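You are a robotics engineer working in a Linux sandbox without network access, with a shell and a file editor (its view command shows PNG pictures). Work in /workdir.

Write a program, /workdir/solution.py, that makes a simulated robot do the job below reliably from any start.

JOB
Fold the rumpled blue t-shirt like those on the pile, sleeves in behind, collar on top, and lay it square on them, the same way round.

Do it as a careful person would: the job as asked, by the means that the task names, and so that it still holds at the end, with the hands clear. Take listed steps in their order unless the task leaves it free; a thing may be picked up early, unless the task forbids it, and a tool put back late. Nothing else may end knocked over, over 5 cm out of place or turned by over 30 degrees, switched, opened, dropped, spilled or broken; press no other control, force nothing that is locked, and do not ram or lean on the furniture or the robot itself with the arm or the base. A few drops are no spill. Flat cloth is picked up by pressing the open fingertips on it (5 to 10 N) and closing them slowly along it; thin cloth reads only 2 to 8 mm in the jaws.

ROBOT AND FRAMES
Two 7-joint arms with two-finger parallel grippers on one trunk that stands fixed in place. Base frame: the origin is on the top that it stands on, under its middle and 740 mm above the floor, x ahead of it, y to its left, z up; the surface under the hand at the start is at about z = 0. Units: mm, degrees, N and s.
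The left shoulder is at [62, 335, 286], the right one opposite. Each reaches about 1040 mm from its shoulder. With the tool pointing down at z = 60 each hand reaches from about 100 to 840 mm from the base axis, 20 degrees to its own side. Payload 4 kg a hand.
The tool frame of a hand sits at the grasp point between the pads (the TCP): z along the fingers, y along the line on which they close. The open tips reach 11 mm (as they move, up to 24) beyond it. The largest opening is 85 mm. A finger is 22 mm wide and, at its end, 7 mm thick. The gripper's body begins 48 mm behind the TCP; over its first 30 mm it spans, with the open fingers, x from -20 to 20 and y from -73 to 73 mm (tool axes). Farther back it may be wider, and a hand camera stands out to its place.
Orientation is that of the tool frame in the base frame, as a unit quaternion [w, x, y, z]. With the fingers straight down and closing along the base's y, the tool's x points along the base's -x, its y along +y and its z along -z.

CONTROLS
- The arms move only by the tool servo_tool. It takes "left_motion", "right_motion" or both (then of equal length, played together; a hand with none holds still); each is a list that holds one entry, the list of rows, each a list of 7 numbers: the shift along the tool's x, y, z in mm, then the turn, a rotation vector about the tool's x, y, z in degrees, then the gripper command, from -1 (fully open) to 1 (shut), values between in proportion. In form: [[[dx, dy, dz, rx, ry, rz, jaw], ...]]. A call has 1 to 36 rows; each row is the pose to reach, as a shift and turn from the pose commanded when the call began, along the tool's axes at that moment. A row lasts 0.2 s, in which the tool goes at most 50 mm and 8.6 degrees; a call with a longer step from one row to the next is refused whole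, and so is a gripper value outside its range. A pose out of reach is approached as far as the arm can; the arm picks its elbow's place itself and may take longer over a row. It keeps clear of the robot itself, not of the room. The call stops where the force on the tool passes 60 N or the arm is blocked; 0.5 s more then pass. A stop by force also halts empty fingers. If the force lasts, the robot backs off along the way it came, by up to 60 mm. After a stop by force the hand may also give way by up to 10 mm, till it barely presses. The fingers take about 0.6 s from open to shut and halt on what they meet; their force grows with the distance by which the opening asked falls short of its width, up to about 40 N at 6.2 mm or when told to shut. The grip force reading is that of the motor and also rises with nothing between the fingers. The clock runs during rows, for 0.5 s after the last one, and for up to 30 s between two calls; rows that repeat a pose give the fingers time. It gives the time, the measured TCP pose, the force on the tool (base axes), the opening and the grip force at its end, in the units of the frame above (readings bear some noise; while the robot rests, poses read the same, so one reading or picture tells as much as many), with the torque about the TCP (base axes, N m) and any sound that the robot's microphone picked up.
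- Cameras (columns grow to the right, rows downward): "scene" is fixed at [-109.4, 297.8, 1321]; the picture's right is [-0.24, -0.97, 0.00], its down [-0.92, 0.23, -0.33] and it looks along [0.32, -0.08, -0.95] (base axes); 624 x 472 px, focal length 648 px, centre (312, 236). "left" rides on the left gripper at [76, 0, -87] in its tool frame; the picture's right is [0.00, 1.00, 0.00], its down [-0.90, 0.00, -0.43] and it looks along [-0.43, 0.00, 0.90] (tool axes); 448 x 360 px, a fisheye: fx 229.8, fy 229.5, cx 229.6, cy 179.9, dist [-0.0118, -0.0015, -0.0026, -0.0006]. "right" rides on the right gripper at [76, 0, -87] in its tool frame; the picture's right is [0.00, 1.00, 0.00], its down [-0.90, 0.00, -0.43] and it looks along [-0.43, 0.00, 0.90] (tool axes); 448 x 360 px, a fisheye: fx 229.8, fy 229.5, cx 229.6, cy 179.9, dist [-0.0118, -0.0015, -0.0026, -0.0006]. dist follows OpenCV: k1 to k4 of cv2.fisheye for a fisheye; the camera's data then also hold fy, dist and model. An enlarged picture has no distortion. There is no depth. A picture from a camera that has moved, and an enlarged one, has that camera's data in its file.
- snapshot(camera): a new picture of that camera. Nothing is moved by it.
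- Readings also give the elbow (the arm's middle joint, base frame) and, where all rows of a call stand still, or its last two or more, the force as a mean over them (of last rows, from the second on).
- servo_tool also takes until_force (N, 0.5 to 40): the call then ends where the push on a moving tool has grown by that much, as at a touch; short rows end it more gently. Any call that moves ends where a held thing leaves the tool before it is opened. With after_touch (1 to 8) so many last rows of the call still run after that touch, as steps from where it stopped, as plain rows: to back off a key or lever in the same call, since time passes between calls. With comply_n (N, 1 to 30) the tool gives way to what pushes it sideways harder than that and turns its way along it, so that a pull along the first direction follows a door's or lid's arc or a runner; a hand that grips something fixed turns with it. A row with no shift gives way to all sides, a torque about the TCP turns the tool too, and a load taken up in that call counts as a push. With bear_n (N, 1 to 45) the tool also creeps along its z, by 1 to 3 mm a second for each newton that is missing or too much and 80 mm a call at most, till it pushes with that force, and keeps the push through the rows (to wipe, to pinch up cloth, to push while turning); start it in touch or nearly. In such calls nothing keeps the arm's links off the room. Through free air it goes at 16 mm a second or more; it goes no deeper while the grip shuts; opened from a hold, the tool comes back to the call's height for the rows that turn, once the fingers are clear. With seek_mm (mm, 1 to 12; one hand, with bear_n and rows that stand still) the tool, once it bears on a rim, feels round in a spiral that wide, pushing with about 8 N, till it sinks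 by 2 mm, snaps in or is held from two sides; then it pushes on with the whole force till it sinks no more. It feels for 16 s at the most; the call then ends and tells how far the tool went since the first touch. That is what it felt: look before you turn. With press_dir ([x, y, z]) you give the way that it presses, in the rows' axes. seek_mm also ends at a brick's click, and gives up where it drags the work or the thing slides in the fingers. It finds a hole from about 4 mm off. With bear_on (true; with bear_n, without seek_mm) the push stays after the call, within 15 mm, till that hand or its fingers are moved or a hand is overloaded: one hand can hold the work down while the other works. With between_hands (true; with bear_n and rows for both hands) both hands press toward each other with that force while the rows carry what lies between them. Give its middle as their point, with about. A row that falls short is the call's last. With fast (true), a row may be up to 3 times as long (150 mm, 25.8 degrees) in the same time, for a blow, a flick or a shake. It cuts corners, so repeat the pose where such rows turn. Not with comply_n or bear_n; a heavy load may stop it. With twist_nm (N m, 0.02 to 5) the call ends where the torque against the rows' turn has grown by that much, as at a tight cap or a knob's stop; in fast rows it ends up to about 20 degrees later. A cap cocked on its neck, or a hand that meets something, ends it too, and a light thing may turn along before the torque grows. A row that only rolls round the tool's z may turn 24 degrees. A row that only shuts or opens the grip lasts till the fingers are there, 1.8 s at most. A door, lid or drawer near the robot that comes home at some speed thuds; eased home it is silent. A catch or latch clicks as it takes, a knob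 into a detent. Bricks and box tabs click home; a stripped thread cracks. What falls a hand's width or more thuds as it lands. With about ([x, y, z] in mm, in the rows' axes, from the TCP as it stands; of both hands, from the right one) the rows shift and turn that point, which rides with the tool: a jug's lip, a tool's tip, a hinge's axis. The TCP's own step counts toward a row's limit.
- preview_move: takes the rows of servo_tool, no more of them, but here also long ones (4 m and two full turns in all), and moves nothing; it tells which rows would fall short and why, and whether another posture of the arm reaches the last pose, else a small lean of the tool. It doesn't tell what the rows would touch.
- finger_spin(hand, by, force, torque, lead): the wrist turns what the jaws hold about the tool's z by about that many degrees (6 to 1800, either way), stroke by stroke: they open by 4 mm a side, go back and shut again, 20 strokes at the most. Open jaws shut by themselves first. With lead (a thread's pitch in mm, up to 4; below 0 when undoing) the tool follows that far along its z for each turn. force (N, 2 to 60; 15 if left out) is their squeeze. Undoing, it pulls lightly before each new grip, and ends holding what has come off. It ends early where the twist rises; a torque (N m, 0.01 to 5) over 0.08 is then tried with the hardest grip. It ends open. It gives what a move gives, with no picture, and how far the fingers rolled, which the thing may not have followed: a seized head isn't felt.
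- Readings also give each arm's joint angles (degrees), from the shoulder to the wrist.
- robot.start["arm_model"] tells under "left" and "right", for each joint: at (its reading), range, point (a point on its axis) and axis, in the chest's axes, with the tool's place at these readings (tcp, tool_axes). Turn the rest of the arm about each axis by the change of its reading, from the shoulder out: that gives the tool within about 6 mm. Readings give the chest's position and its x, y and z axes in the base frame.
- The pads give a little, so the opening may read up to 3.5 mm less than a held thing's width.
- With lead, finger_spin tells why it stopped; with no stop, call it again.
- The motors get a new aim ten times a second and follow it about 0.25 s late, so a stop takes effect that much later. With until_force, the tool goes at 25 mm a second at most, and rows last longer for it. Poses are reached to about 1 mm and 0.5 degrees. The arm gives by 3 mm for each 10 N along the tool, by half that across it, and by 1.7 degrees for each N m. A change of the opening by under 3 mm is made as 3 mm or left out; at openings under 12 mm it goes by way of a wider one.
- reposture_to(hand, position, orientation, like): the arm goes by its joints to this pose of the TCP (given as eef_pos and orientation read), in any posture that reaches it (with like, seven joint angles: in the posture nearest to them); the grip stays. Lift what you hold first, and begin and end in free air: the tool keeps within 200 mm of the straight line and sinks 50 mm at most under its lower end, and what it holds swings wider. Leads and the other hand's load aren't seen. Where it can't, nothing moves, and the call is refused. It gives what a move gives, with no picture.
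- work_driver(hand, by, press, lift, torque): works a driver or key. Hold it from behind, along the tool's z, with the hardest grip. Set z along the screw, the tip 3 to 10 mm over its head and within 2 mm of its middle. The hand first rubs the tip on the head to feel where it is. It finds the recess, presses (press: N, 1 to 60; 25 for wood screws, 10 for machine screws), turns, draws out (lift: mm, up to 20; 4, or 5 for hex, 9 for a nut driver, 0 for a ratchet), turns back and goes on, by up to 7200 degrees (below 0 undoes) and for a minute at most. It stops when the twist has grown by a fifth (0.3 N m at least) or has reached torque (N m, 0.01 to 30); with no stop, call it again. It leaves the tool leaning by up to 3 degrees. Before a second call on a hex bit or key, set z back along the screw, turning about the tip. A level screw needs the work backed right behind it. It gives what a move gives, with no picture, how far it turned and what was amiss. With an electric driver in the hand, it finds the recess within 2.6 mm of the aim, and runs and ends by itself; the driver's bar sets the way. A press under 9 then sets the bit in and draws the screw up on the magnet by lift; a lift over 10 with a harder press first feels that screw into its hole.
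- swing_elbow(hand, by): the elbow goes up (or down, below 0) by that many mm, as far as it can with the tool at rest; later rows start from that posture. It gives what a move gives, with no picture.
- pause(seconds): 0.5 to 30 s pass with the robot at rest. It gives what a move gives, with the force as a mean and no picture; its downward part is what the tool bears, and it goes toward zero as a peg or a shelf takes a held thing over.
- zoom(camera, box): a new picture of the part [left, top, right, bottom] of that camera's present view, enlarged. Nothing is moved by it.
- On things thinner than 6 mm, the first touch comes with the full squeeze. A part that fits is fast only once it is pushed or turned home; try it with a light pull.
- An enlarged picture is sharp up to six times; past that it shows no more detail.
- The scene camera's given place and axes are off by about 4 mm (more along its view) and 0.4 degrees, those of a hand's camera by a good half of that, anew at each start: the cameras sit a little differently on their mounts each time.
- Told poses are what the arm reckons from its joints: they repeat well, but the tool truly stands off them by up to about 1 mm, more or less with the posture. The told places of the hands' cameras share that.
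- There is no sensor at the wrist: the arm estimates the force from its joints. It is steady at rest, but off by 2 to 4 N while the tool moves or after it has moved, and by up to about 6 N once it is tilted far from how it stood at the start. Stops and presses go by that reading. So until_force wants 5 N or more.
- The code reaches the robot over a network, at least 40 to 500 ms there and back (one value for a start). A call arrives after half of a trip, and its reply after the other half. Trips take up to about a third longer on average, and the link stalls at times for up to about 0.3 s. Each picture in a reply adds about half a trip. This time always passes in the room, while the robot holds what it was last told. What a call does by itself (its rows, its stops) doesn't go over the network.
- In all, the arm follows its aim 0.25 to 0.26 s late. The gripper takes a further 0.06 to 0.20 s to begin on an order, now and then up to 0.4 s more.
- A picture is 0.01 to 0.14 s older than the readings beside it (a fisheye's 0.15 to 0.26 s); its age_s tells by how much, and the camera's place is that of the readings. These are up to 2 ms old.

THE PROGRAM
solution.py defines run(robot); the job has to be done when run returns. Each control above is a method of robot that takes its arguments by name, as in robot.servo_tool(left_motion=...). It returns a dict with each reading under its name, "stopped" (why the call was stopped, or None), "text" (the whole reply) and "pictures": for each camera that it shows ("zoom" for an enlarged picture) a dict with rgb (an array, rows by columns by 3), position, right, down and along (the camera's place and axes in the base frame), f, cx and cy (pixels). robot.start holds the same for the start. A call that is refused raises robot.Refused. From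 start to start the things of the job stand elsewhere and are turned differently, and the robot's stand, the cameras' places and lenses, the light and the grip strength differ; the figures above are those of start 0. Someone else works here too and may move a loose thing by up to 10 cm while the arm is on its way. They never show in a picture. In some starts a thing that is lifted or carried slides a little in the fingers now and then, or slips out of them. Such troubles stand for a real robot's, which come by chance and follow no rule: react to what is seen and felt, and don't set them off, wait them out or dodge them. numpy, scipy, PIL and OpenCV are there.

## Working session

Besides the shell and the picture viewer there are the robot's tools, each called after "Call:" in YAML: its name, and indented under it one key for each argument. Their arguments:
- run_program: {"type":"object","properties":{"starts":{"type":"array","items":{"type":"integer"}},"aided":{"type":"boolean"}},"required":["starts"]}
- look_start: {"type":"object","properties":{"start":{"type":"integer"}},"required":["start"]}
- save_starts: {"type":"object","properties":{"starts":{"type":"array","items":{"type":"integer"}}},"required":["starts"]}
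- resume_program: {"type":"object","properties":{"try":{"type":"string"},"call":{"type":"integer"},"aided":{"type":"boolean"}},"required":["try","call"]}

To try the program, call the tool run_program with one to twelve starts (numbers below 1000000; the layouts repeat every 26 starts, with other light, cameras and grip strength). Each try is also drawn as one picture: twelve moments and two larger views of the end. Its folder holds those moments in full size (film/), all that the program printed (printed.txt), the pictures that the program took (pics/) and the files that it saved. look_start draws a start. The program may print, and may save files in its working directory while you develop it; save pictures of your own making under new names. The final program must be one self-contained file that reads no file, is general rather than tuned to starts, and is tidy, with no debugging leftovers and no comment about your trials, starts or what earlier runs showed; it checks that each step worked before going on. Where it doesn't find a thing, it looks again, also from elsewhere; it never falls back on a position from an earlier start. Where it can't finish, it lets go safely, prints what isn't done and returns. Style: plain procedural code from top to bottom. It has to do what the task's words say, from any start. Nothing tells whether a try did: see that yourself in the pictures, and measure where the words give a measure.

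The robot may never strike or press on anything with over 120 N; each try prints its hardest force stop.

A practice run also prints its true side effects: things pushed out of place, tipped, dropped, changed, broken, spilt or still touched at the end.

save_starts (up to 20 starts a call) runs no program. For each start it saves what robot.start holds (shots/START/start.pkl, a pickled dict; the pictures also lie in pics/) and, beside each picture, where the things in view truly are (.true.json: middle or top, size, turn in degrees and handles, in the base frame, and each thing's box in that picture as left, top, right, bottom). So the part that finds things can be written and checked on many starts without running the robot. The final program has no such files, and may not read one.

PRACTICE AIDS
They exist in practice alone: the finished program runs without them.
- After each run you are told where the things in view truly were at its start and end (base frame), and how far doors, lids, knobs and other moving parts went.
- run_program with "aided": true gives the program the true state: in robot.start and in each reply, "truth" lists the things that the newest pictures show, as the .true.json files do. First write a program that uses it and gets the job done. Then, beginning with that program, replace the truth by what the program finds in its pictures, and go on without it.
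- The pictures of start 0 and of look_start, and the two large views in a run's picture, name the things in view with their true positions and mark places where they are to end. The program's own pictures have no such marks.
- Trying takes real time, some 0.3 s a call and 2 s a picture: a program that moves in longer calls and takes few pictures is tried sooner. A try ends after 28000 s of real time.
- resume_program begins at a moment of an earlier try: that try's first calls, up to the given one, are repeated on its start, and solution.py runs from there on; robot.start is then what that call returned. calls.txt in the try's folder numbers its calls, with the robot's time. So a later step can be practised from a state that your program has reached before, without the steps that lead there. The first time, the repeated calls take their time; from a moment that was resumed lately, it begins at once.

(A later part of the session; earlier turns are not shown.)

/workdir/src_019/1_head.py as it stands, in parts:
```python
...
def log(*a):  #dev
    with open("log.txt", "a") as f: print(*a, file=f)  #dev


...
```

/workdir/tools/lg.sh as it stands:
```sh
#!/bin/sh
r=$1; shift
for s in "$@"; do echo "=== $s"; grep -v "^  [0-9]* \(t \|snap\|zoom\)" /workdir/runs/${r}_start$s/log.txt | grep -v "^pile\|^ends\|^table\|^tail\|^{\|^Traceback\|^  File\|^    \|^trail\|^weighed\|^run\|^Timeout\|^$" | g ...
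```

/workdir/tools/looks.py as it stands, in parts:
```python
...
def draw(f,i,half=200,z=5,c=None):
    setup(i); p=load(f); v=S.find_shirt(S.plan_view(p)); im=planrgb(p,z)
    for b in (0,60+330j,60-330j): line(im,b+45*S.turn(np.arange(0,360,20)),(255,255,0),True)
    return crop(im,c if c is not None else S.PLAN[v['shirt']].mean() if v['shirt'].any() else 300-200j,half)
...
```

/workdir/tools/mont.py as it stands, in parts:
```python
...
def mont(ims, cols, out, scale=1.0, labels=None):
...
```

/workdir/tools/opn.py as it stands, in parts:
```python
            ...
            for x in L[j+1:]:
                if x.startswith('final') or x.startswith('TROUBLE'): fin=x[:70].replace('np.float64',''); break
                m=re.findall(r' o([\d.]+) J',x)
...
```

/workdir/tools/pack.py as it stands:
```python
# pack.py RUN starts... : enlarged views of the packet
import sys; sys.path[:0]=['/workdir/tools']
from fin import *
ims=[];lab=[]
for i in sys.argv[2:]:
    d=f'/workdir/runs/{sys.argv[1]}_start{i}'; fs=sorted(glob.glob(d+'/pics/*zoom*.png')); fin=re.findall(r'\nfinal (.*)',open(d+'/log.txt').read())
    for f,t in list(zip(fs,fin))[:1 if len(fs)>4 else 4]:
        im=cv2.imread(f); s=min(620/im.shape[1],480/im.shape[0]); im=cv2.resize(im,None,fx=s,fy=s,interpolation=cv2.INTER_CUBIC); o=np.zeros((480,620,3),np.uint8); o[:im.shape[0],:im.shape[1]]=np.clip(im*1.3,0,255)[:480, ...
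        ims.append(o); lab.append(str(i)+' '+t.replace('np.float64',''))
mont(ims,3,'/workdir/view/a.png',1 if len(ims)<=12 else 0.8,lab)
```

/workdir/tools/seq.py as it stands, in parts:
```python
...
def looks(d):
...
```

```bash
cd /workdir; tools/lg.sh 019 78 81 92 83 101 76 | grep -v "^print\|^   option\|^   sleeve\|^   past\|^yoke\|^   clear\|^taut\|^expected\|steered" | sed 's/np.float64//' | cut -c1-150
```

```text
=== 78
heap right [238,131]
tip [265,101] hang 421
tip [257,21] hang 719
spread left [180,184]@177.0 -1 cost 0
corner left [502,105] sleeve left True
tip [194,-87] hang 769
spread left [184,200]@172.0 -1 cost 3
shoulders cost 0 1.0
lay flat [488,379]@35.2 up [[559,145],[296,532]] [[-92,-219],[-92,219]] to [630,-34]@-41.0 cost 35 run 430 left 1.0
waist [214,235] cost 0
length fold [639,-38]@-41.8 [[505,339],[236,39]] [[0,191],[0,-212]] to [510,254]@45.0 cost 14
lengths 349 skew 0.6 [246,242]
side fold [530,252]@45.4 1 left cost 2 [[357,289],[194,124]] to [-114,-348]@-50.3 [[-60,-180],[-209,-1]]
   turns [112,127,127]
   OFF left [-146,-129,334] 36.9 ['left hand out of reach, approached as far as the arm can: row 8 (row 8: the arm would meet the other arm; short by 
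   OFF right [-161,-146,329] 4.1 ['left hand out of reach, approached as far as the arm can: row 8 (row 8: the arm would meet the other arm; short by 
   turns [114,227,127]
   OFF left [49,-67,-4] 1.5 ['right hand out of reach, approached as far as the arm can: row 22 (row 22: joint 1, 6 at its end (1 is at the shoulder);
   OFF right [128,-130,-2] 61.0 ['right hand out of reach, approached as far as the arm can: row 22 (row 22: joint 1, 6 at its end (1 is at the should
   OFF left [39,-50,0] 1.1 ['right hand out of reach, approached as far as the arm can: row 1 (row 1: joint 1, 6 at its end (1 is at the shoulder); sh
   OFF right [126,-129,-4] 60.0 ['right hand out of reach, approached as far as the arm can: row 1 (row 1: joint 1, 6 at its end (1 is at the shoulder
REFUSED row 1 steps farther than a row can; nothing moved
final ('[-3,4]', (0.7)) past 5 sticks 16 creases 25
VERDICT False
off pile right [-227,-369]
=== 81
heap right [173,111]
tip [227,164] hang 412
tip [263,30] hang 712
tip [281,225] hang 740
spread left [126,216]@170.0 -1 cost 21
corner right [448,10] sleeve left True
tip [334,242] hang 768
spread left [126,216]@170.0 -1 cost 21
PILE MOVED
shoulders cost 0 1.0
lay flat [438,387]@30.1 up [[481,152],[261,553]] [[-92,-219],[-92,219]] to [580,-32]@-44.5 cost 135 run 380 left 1.0
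PILE MOVED
waist [214,246] cost 0
length fold [600,-40]@-43.4 [[477,340],[192,40]] [[0,191],[0,-223]] to [468,304]@47.5 cost 304
lengths 352 skew 1.4 [238,240]
side fold [479,296]@47.2 1 left cost 31 [[305,327],[145,155]] to [-92,-304]@-53.9 [[-28,-140],[-166,50]]
   OFF left [11,19,261] 4.1 ['right hand out of reach, approached as far as the arm can: row 25 (row 25: joint 1 at its end (1 is at the shoulder); sh
   OFF right [257,-186,263] 61.9 ['right hand out of reach, approached as far as the arm can: row 25 (row 25: joint 1 at its end (1 is at the shoulder
   OFF left [10,18,259] 4.1 ['right hand out of reach, approached as far as the arm can: row 1 (row 1: joint 1 at its end (1 is at the shoulder); shor
   OFF right [257,-185,263] 62.1 ['right hand out of reach, approached as far as the arm can: row 1 (row 1: joint 1 at its end (1 is at the shoulder);
   OFF left [8,15,253] 4.3 ['right hand out of reach, approached as far as the arm can: row 1 (row 1: joint 1 at its end (1 is at the shoulder); short
   OFF right [256,-184,263] 61.5 ['right hand out of reach, approached as far as the arm can: row 1 (row 1: joint 1 at its end (1 is at the shoulder);
TROUBLE an arm has fallen short
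   OFF right [1,0,-26] 0.5 ['right hand out of reach, approached as far as the arm can: row 2 (row 2: joint 1 at its end (1 is at the shoulder); short
   OFF right [2,0,-17] 0.5 ['right hand out of reach, approached as far as the arm can: row 1 (row 1: joint 1 at its end (1 is at the shoulder); short
   OFF right [4,-1,-8] 1.2 ['right hand out of reach, approached as far as the arm can: row 1 (row 1: joint 1 at its end (1 is at the shoulder); short
   OFF left [-27,-137,-74] 13.2 ['right hand out of reach, approached as far as the arm can: row 1 (row 1: joint 1 at its end (1 is at the shoulder); 
   OFF right [75,-165,-84] 73.4 ['right hand out of reach, approached as far as the arm can: row 1 (row 1: joint 1 at its end (1 is at the shoulder); 
   OFF left [-17,-112,-59] 10.0 ['right hand out of reach, approached as far as the arm can: row 1 (row 1: joint 1 at its end (1 is at the shoulder); 
   OFF right [75,-164,-83] 72.9 ['right hand out of reach, approached as far as the arm can: row 1 (row 1: joint 1 at its end (1 is at the shoulder); 
PILE MOVED
corner left [600,120] sleeve left False
tip [326,-48] hang 518
tip [301,173] hang 715
spread left [126,216]@170.0 -1 cost 21
   apex
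corner right [440,230] sleeve left True
=== 92
heap right [207,132]
tip [245,185] hang 431
tip [198,-15] hang 756
spread left [130,206]@170.0 -1 cost 19
shoulders cost 0 -1.0
lay flat [442,386]@27.8 down [[469,157],[270,541]] [[-92,220],[-92,-220]] to [34,272]@170.5 cost 51 run 430 left -1.0
PILE MOVED
waist [239,206] cost 0
length fold [27,245]@174.2 [[354,-5],[394,392]] [[0,216],[0,-183]] to [240,256]@139.0 cost 168
lengths 372 skew -0.6 [246,234]
side fold [219,269]@138.3 1 left cost 41 [[217,71],[381,-76]] to [-55,-281]@-35.8 [[-73,-84],[-252,45]]
   turns [444,459,486]
   turns [444,472,459]
   turns [444,459,459]
hem missed 4.3
   turns [615,630,646]
   turns [126,208,141]
   turns [174,127,922]
final ('[5,5]', (0.7)) past 10 sticks 11 creases 975
VERDICT False
off pile right [-216,-288]
tip [268,97] hang 425
tip [297,14] hang 716
spread right [142,218]@176.5 -1 cost 25
=== 83
PILE MOVED
heap right [213,-107]
tip [169,-21] hang 471
tip [235,-47] hang 772
spread left [120,-440]@165.0 -1 cost 45
shoulders cost 0 -1.0
lay flat [473,-315]@25.8 down [[487,-550],[312,-143]] [[-92,219],[-92,-219]] to [36,-258]@-170.0 cost 167 run 380 left -1.0
waist [227,205] cost 0
length fold [17,-274]@-170.0 [[399,-414],[331,-34]] [[0,204],[0,-182]] to [144,280]@168.5 cost 374
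lengths 357 skew -1.7 [246,246]
side fold [129,282]@168.9 1 left cost 24 [[199,117],[430,71]] to [334,-618]@-0.3 [[234,-468],[0,-467]]
   OFF left [-1,0,-57] 3.2 ['left hand out of reach, approached as far as the arm can: row 4 (row 4: the arm would meet the other arm; short by 12.0 m
   OFF right [2,0,-42] 0.5 ['left hand out of reach, approached as far as the arm can: row 4 (row 4: the arm would meet the other arm; short by 12.0 m
final ('[-1,6]', (2.7)) past 12 sticks 9 creases 787
VERDICT False
off pile right [275,-517]
tip [262,-100] hang 436
tip [265,-136] hang 784
spread right [134,-254]@-169.0 -1 cost 115
shoulders cost 1 -1.0
lay flat [397,4]@49.5 down [[500,-170],[171,87]] [[-70,189],[-92,-219]] to [48,-356]@-173.0 cost 166 run 430 left -1.0
waist [235,228] cost 0
length fold [37,-374]@-174.1 [[408,-549],[365,-134]] [[0,212],[0,-205]] to [146,264]@171.5 cost 347
=== 101
heap right [181,-53]
tip [130,-8] hang 489
tip [171,-22] hang 769
spread left [126,-434]@168.0 -1 cost 44
shoulders cost 0 -1.0
lay flat [456,-309]@32.8 down [[496,-541],[266,-172]] [[-92,220],[-92,-220]] to [42,-250]@-169.5 cost 169 run 380 left -1.0
waist [232,200] cost 0
length fold [19,-243]@-170.6 [[399,-392],[336,-11]] [[0,209],[0,-177]] to [140,60]@167.5 cost 337
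PILE MOVED
lengths 364 skew 0.0 [242,234]
side fold [113,56]@168.1 1 left cost 78 [[194,-114],[417,-161]] to [284,-611]@-8.1 [[192,-448],[-34,-416]]
final ('[7,14]', (5.6)) past 12 sticks 10 creases 0
VERDICT False
off pile right [227,-563]
tip [206,-74] hang 465
tip [229,98] hang 669
tip [348,22] hang 714
spread right [132,-254]@-169.5 -1 cost 68
=== 76
heap right [262,-126]
tip [293,39] hang 483
tip [343,-154] hang 743
spread left [138,-258]@-169.0 -1 cost 0
shoulders cost 0 -1.0
lay flat [409,11]@51.3 down [[531,-195],[185,97]] [[-92,219],[-92,-219]] to [134,-354]@-147.0 cost 0 run 480 left -1.0
waist [246,220] cost 0
length fold [145,-363]@-145.6 [[561,-349],[324,-2]] [[0,223],[0,-197]] to [290,2]@124.0 cost 165
lengths 364 skew 0.4 [245,246]
side fold [271,13]@124.4 1 left cost 21 [[212,-164],[341,-353]] to [-287,22]@-118.7 [[-101,50],[8,250]]
   OFF left [144,171,0] 76.3 ['left hand out of reach, approached as far as the arm can: row 22 (row 22: joint 1, 6 at its end (1 is at the shoulder);
   OFF right [59,85,1] 10.8 ['left hand out of reach, approached as far as the arm can: row 22 (row 22: joint 1, 6 at its end (1 is at the shoulder); 
   OFF left [143,171,0] 76.4 ['left hand out of reach, approached as far as the arm can: row 1 (row 1: joint 1, 6 at its end (1 is at the shoulder); s
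   OFF right [59,85,0] 10.8 ['left hand out of reach, approached as far as the arm can: row 1 (row 1: joint 1, 6 at its end (1 is at the shoulder); sh
   OFF left [143,171,0] 75.5 ['left hand out of reach, approached as far as the arm can: row 1 (row 1: joint 1, 6 at its end (1 is at the shoulder); s
   OFF right [48,67,0] 8.7 ['left hand out of reach, approached as far as the arm can: row 1 (row 1: joint 1, 6 at its end (1 is at the shoulder); sho
final ('[7,-9]', (-1.4)) past 10 sticks 5 creases 6
VERDICT True
off pile left [-219,353]
tip [287,-96] hang 465
tip [160,19] hang 766
spread left [142,-258]@-168.0 -1 cost 1
shoulders cost 0 -1.0
lay flat [505,-413]@-33.3 down [[316,-561],[554,-179]] [[-92,219],[-92,-219]] to [134,-354]@-147.0 cost 0 run 480 left -1.0
waist [223,234] cost 0
length fold [130,-346]@-147.3 [[534,-325],[312,21]] [[0,200],[0,-211]] to [276,-8]@121.5 cost 139
```

```bash
cd /workdir; tools/lg.sh 019 95 84 98 79 97 77 | grep -v "^print\|^   option\|^   sleeve\|^   past\|^yoke\|^   clear\|^taut\|^expected\|steered" | sed 's/np.float64//' | cut -c1-150; python3 tools/seq.py 019 78 81 92 83 101 76
```

```text
=== 95
heap right [383,-358]
tip [315,-165] hang 456
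tip [341,-271] hang 789
spread left [162,-334]@-168.0 -1 cost 5
   OFF left [10,-33,-3] 0.7 ['right hand out of reach, approached as far as the arm can: row 11 (row 11: joint 1, 6 at its end (1 is at the shoulder);
   OFF right [-21,61,-44] 8.9 ['right hand out of reach, approached as far as the arm can: row 11 (row 11: joint 1, 6 at its end (1 is at the shoulder
   OFF left [6,-29,0] 1.0 ['right hand out of reach, approached as far as the arm can: row 1 (row 1: joint 1, 6 at its end (1 is at the shoulder); sho
   OFF right [-18,57,-38] 6.8 ['right hand out of reach, approached as far as the arm can: row 1 (row 1: joint 1, 6 at its end (1 is at the shoulder);
   OFF left [3,-14,-1] 0.5 ['right hand out of reach, approached as far as the arm can: row 1 (row 1: joint 1 at its end (1 is at the shoulder); short
   OFF right [-18,55,-35] 6.2 ['right hand out of reach, approached as far as the arm can: row 1 (row 1: joint 1 at its end (1 is at the shoulder); sh
   OFF right [-17,53,-34] 6.3 ['right hand out of reach, approached as far as the arm can: row 1 (row 1: joint 1, 6 at its end (1 is at the shoulder);
TROUBLE an arm has fallen short
   OFF left [-9,14,494] 42.6 ['left hand out of reach, approached as far as the arm can: row 16 (row 16: the arm would meet the other arm; short by 34
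   OFF left [-9,14,494] 42.7 ['left hand out of reach, approached as far as the arm can: row 1 (row 1: the arm would meet the other arm; short by 34.0
   OFF left [-9,14,494] 42.7 ['left hand out of reach, approached as far as the arm can: row 1 (row 1: the arm would meet the other arm; short by 90.0
PUT DOWN 0 an arm has fallen short
corner left [260,-280] sleeve left False
tip [280,-261] hang 644
tip [316,-159] hang 730
spread left [162,-332]@-168.5 -1 cost 6
shoulders cost 0 -1.0
lay flat [482,-483]@-31.5 down [[292,-623],[526,-253]] [[-92,220],[-92,-199]] to [46,-354]@179.0 cost -8 run 560 left -1.0
waist [219,240] cost 0
length fold [14,-357]@-179.0 [[369,-547],[362,-134]] [[0,196],[0,-217]] to [312,8]@116.0 cost 35
lengths 360 skew -0.2 [238,246]
side fold [315,19]@115.5 1 left cost 0 [[226,-141],[326,-350]] to [193,140]@-169.6 [[324,13],[552,55]]
final ('[10,2]', (3.0)) past 23 sticks 12 creases 0
VERDICT True
off pile left [290,56]
tip [334,-135] hang 475
=== 84
heap right [147,-105]
tip [201,-18] hang 481
tip [382,-53] hang 750
spread left [306,-352]@-148.5 -1 cost 12
shoulders cost 0 -1.0
lay flat [456,-66]@67.9 down [[627,-222],[228,-74]] [[-92,209],[-92,-219]] to [170,-286]@-127.5 cost 334 run 380 left -1.0
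   OFF left [10,6,10] 5.9 ["left hand out of reach, approached as far as the arm can: row 30 (row 30: the arm would meet the robot's body; short by 15
   OFF right [0,-4,0] 0.4 ["left hand out of reach, approached as far as the arm can: row 30 (row 30: the arm would meet the robot's body; short by 15
   OFF left [10,6,9] 5.9 ["left hand out of reach, approached as far as the arm can: row 1 (row 1: the arm would meet the robot's body; short by 15.0 
waist [233,220] cost 0
length fold [164,-302]@-127.9 [[545,-154],[224,96]] [[0,210],[0,-197]] to [414,96]@94.0 cost 565
PILE MOVED
lengths 351 skew -2.3 [85,235]
corner left [222,-240] sleeve left False
tip [337,-30] hang 481
   make way [543,58,40,60,80,100,120]
tip [267,14] hang 588
tip [393,-35] hang 752
spread left [296,-358]@-146.0 -1 cost 8
shoulders cost 0 -1.0
lay flat [432,-26]@81.7 up [[637,-150],[205,-96]] [[-92,-208],[-92,219]] to [160,-280]@-130.0 cost 305 run 380 left -1.0
waist [218,221] cost 0
length fold [160,-285]@-127.3 [[528,-125],[215,114]] [[0,195],[0,-198]] to [410,90]@94.0 cost 576
=== 98
heap right [144,-113]
tip [119,-62] hang 447
tip [387,-103] hang 765
spread left [300,-366]@-145.5 -1 cost 12
shoulders cost 0 -1.0
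lay flat [429,-59]@61.4 down [[581,-243],[195,-19]] [[-92,198],[-92,-219]] to [194,-306]@-132.5 cost 180 run 380 left -1.0
waist [215,206] cost 0
corner left [158,15] sleeve left False
tip [303,-93] hang 706
   make way [78,20,40,60,80,100,120]
tip [188,51] hang 783
spread left [300,-346]@-150.0 -1 cost 21
corner left [570,-52] sleeve left True
   make way [159,722,1255,1968,3158,4405,5673]
tip [371,-100] hang 751
spread left [304,-384]@-145.0 -1 cost 9
shoulders cost 0 -1.0
lay flat [415,-24]@72.9 down [[604,-172],[176,-38]] [[-92,220],[-92,-220]] to [194,-306]@-132.5 cost 180 run 380 left -1.0
waist [235,219] cost 0
length fold [207,-336]@-128.3 [[591,-192],[271,61]] [[0,212],[0,-196]] to [406,60]@100.0 cost 354
PILE MOVED
lengths 348 skew -0.2 [239,242]
side fold [407,82]@99.0 1 left cost 0 [[275,-35],[311,-263]] to [559,-268]@58.7 [[383,-272],[263,-469]]
   turns [163,178,178]
   turns [164,179,179]
   turns [168,183,183]
=== 79
heap right [174,-100]
tip [108,-102] hang 429
tip [367,-129] hang 762
spread left [308,-328]@-148.0 -1 cost 23
   apex
corner left [430,-232] sleeve left True
tip [304,-80] hang 474
tip [334,71] hang 748
spread left [306,-366]@-144.0 -1 cost 21
corner left [105,-102] sleeve left False
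tip [260,-129] hang 692
tip [198,-7] hang 740
spread left [310,-366]@-142.5 -1 cost 19
shoulders cost 0 -1.0
lay flat [374,-13]@80.2 down [[579,-128],[143,-49]] [[-92,220],[-92,-220]] to [182,-306]@-133.5 cost 104 run 430 left -1.0
waist [246,196] cost 0
length fold [160,-301]@-133.8 [[564,-201],[278,72]] [[0,223],[0,-173]] to [226,60]@132.5 cost 127
lengths 394 skew -5.7 [238,229]
corner left [262,-352] sleeve left False
   make way [399,223,40,60,194,809,1385]
tip [357,-73] hang 589
tip [207,127] hang 799
spread left [296,-322]@-149.0 -1 cost 28
=== 97
heap right [198,-98]
tip [208,-103] hang 372
tip [277,-115] hang 702
tip [238,71] hang 754
spread left [310,-314]@-147.5 -1 cost 17
   apex
corner left [515,-158] sleeve left True
tip [370,-146] hang 768
spread left [306,-312]@-147.0 -1 cost 18
corner right [660,-208] sleeve right True
tip [234,29] hang 726
spread right [316,-332]@-146.0 -1 cost 81
corner left [558,-8] sleeve left True
tip [316,-45] hang 700
tip [225,-68] hang 656
tip [386,-138] hang 776
spread left [304,-308]@-147.5 -1 cost 20
shoulders cost 0 1.0
lay flat [385,11]@82.2 up [[588,-113],[148,-20]] [[-92,-218],[-92,218]] to [564,-294]@-42.0 cost 141 run 430 left 1.0
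waist [226,223] cost 14
length fold [551,-323]@-43.8 [[438,66],[170,-213]] [[0,203],[0,-184]] to [452,128]@55.5 cost 50
=== 77
heap right [184,-144]
tip [150,-41] hang 461
tip [386,-133] hang 775
spread left [304,-330]@-149.0 -1 cost 20
shoulders cost 0 -1.0
lay flat [443,-71]@65.6 down [[595,-249],[210,-51]] [[-92,219],[-92,-219]] to [176,-302]@-135.0 cost 105 run 430 left -1.0
waist [246,205] cost 0
length fold [180,-319]@-133.3 [[583,-216],[288,61]] [[0,223],[0,-182]] to [226,60]@132.5 cost 128
lengths 365 skew 0.3 [246,235]
side fold [208,73]@132.6 1 left cost 0 [[177,-113],[330,-280]] to [592,-311]@53.0 [[403,-314],[266,-495]]
final ('[18,10]', (3.3)) past 11 sticks 7 creases 106
VERDICT True
off pile right [474,-301]
tip [285,-63] hang 426
tip [395,-162] hang 789
spread right [300,-330]@-149.0 -1 cost 142
   apex
corner left [248,-165] sleeve left True
tip [206,-59] hang 636
   make way [253,128,41,60,80,100,120]
tip [115,-10] hang 761
spread left [308,-330]@-148.0 -1 cost 19
```

View /workdir/view/a.png

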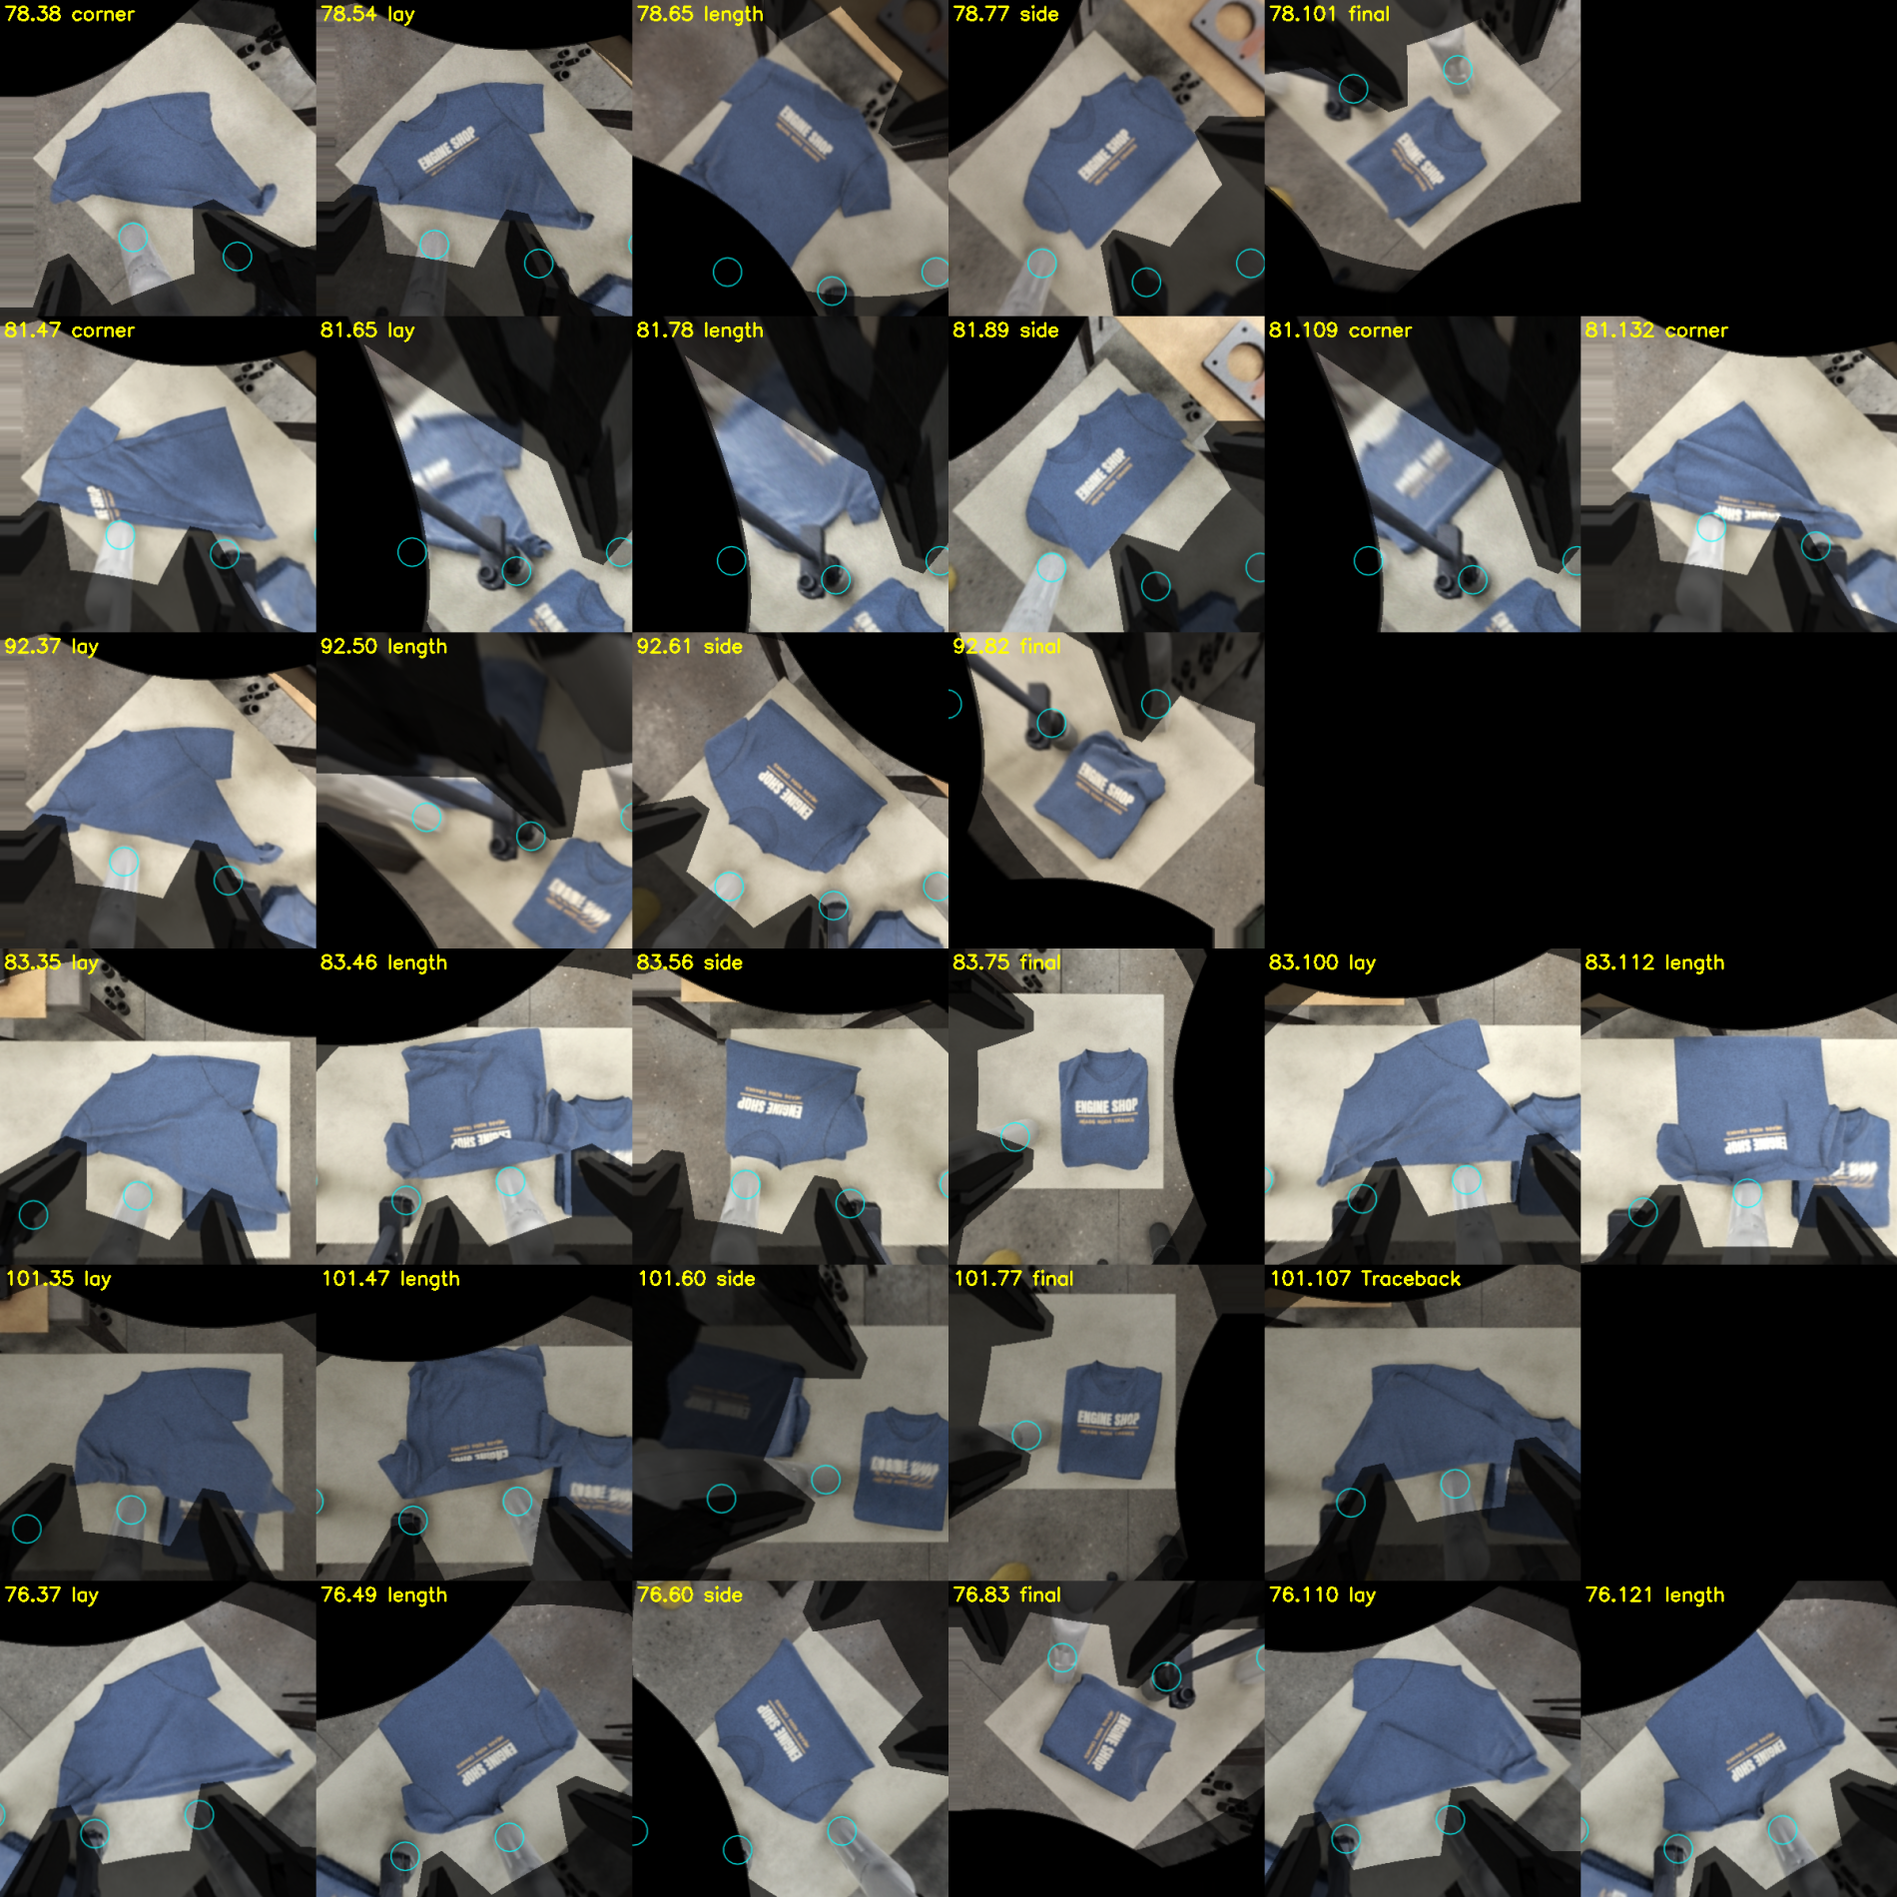

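```bash
cd /workdir; python3 tools/pack.py 019 78 92 83 101 76 95 77; cp view/a.png view/b.png; python3 tools/seq.py 019 95 84 98 79 97 77
```

```text
(no output)
```

View /workdir/view/b.png

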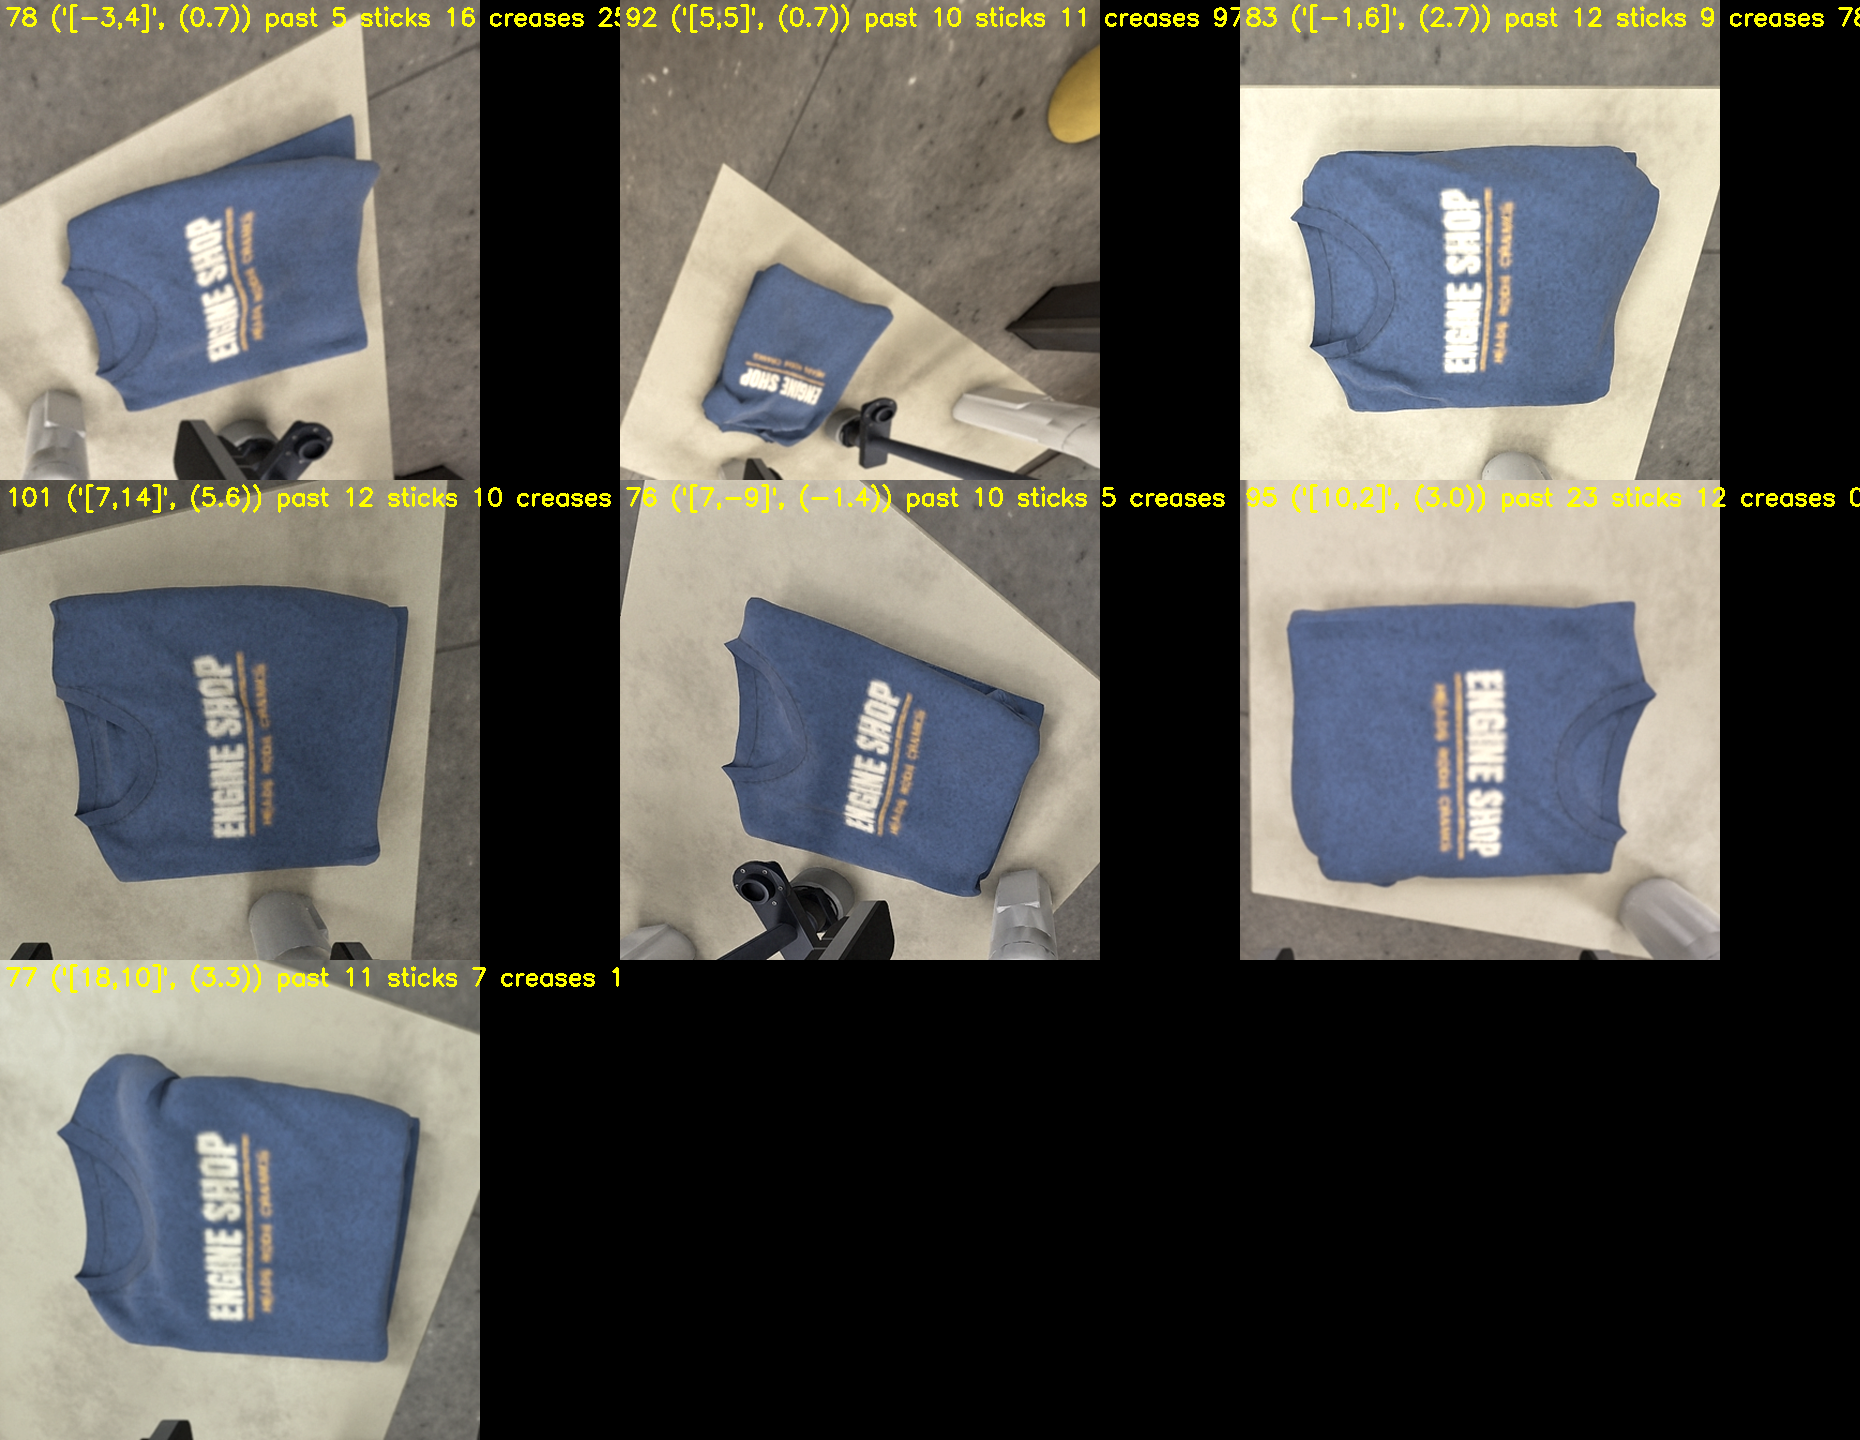

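View /workdir/view/a.png

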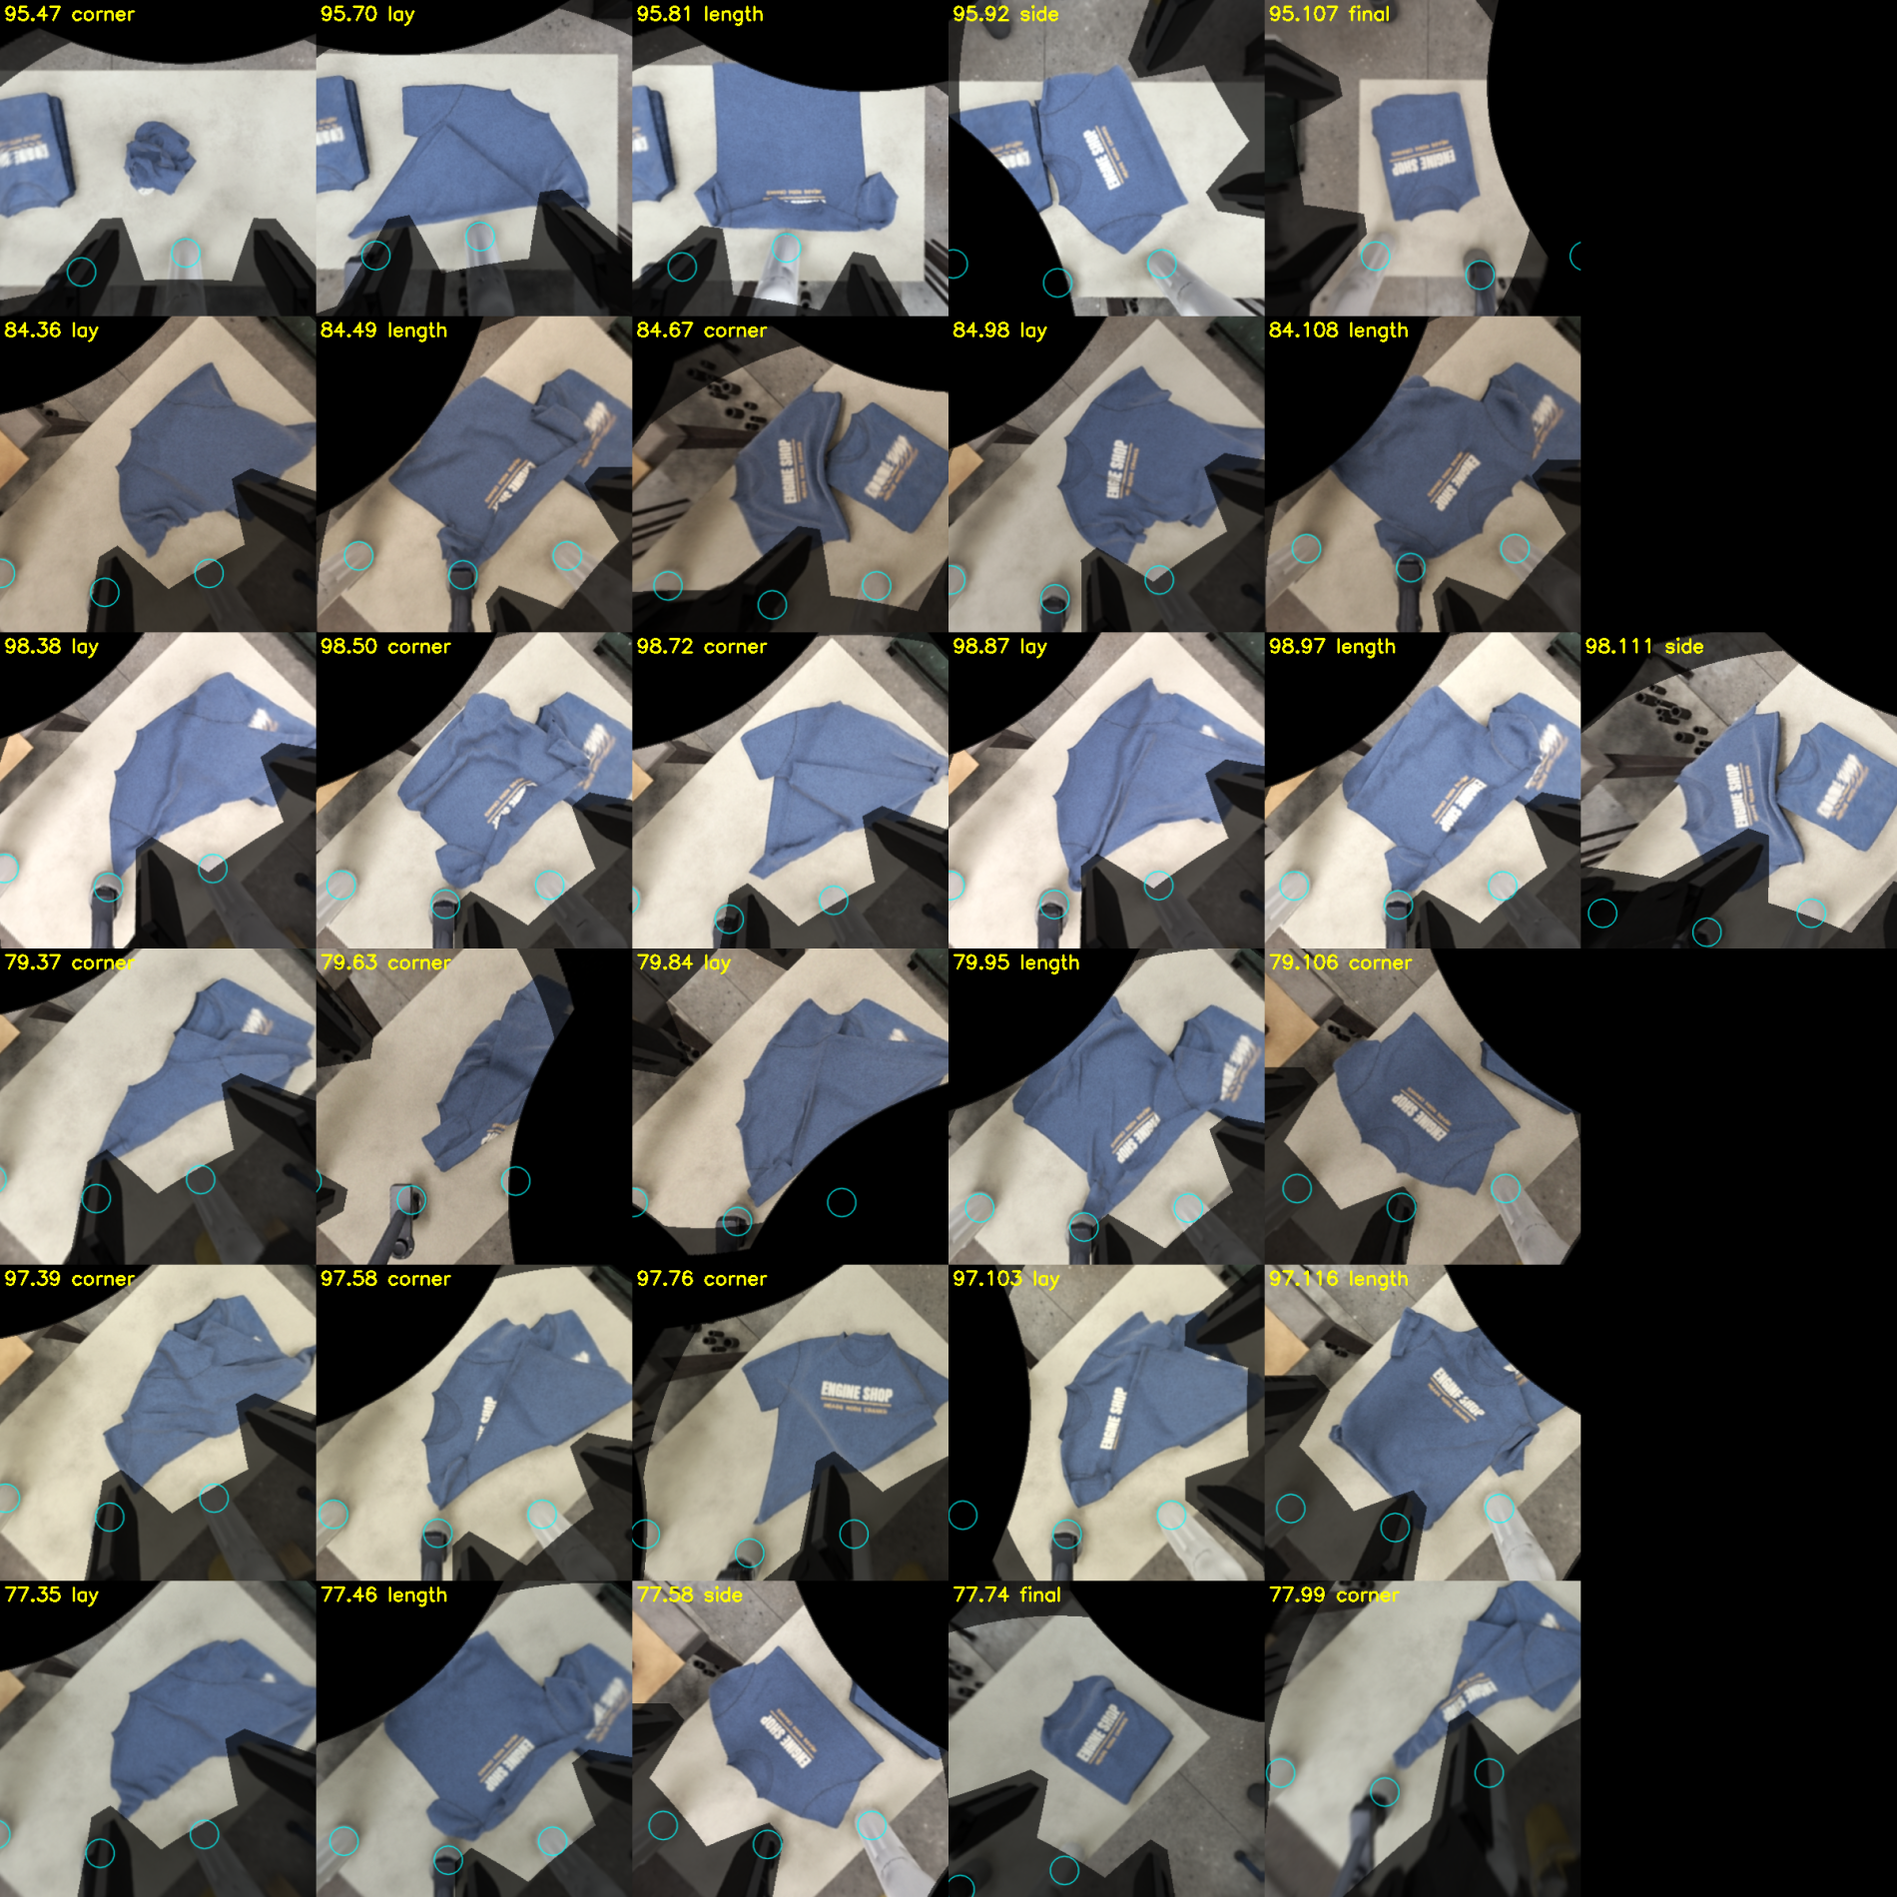

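```bash
cd /workdir; cat > tools/hang.py <<'EOF'
# hang.py RUN.start ... : the two pictures of the hanging shirt before the final lay, the doubled shirt, and the packet
import sys; sys.path[:0]=['/workdir/tools']
from seq import *
ims=[];lab=[]
for key in sys.argv[1:]:
    run,i=key.split('.'); d=f'/workdir/runs/{run}_start{i}'; L=open(d+'/log.txt').read().split('\n')
    fs={c:sorted(glob.glob(d+f'/pics/*_{c}.png'))[1:] for c in('left','right','scene')}; k={c:0 for c in fs}; on=False; got=[]; prev=''; info=''
    for l in L:
        if l.startswith('lengths') and not got: info=l
        if l.startswith('side fold'): on=True
        m=re.match(r'\s+(\d+) snap (\w+)',l)
        if m:
            c=m.group(2); f=fs[c][k[c]] if k[c]<len(fs[c]) else None; k[c]+=1
            if on and len(got)<2 and c!='scene': got.append(f)
    z=sorted(glob.glob(d+'/pics/*zoom*.png'))
    dbl=[f for f,w,n in looks(d) if w=='side'][0]
    ims.append(cv2.resize(draw(dbl,int(i),140,5,None),(360,360))); lab.append(key+' '+info[8:])
    for f in got: ims.append(np.clip(cv2.imread(f)[:,44:404]*1.2,0,255).astype(np.uint8)); lab.append(f[-9:-4])
    ims.append(cv2.resize(cv2.imread(z[0]),(360,360)) if z else ims[-1]*0); lab.append('')
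mont(ims,4,'/workdir/view/a.png',1,lab)
EOF
python3 tools/hang.py 019.77 018.34 019.92 019.83 018.55; cp view/a.png view/b.png;  python3 tools/hang.py 019.101 019.95 018.65 018.38 019.78
```

```text
(no output)
```

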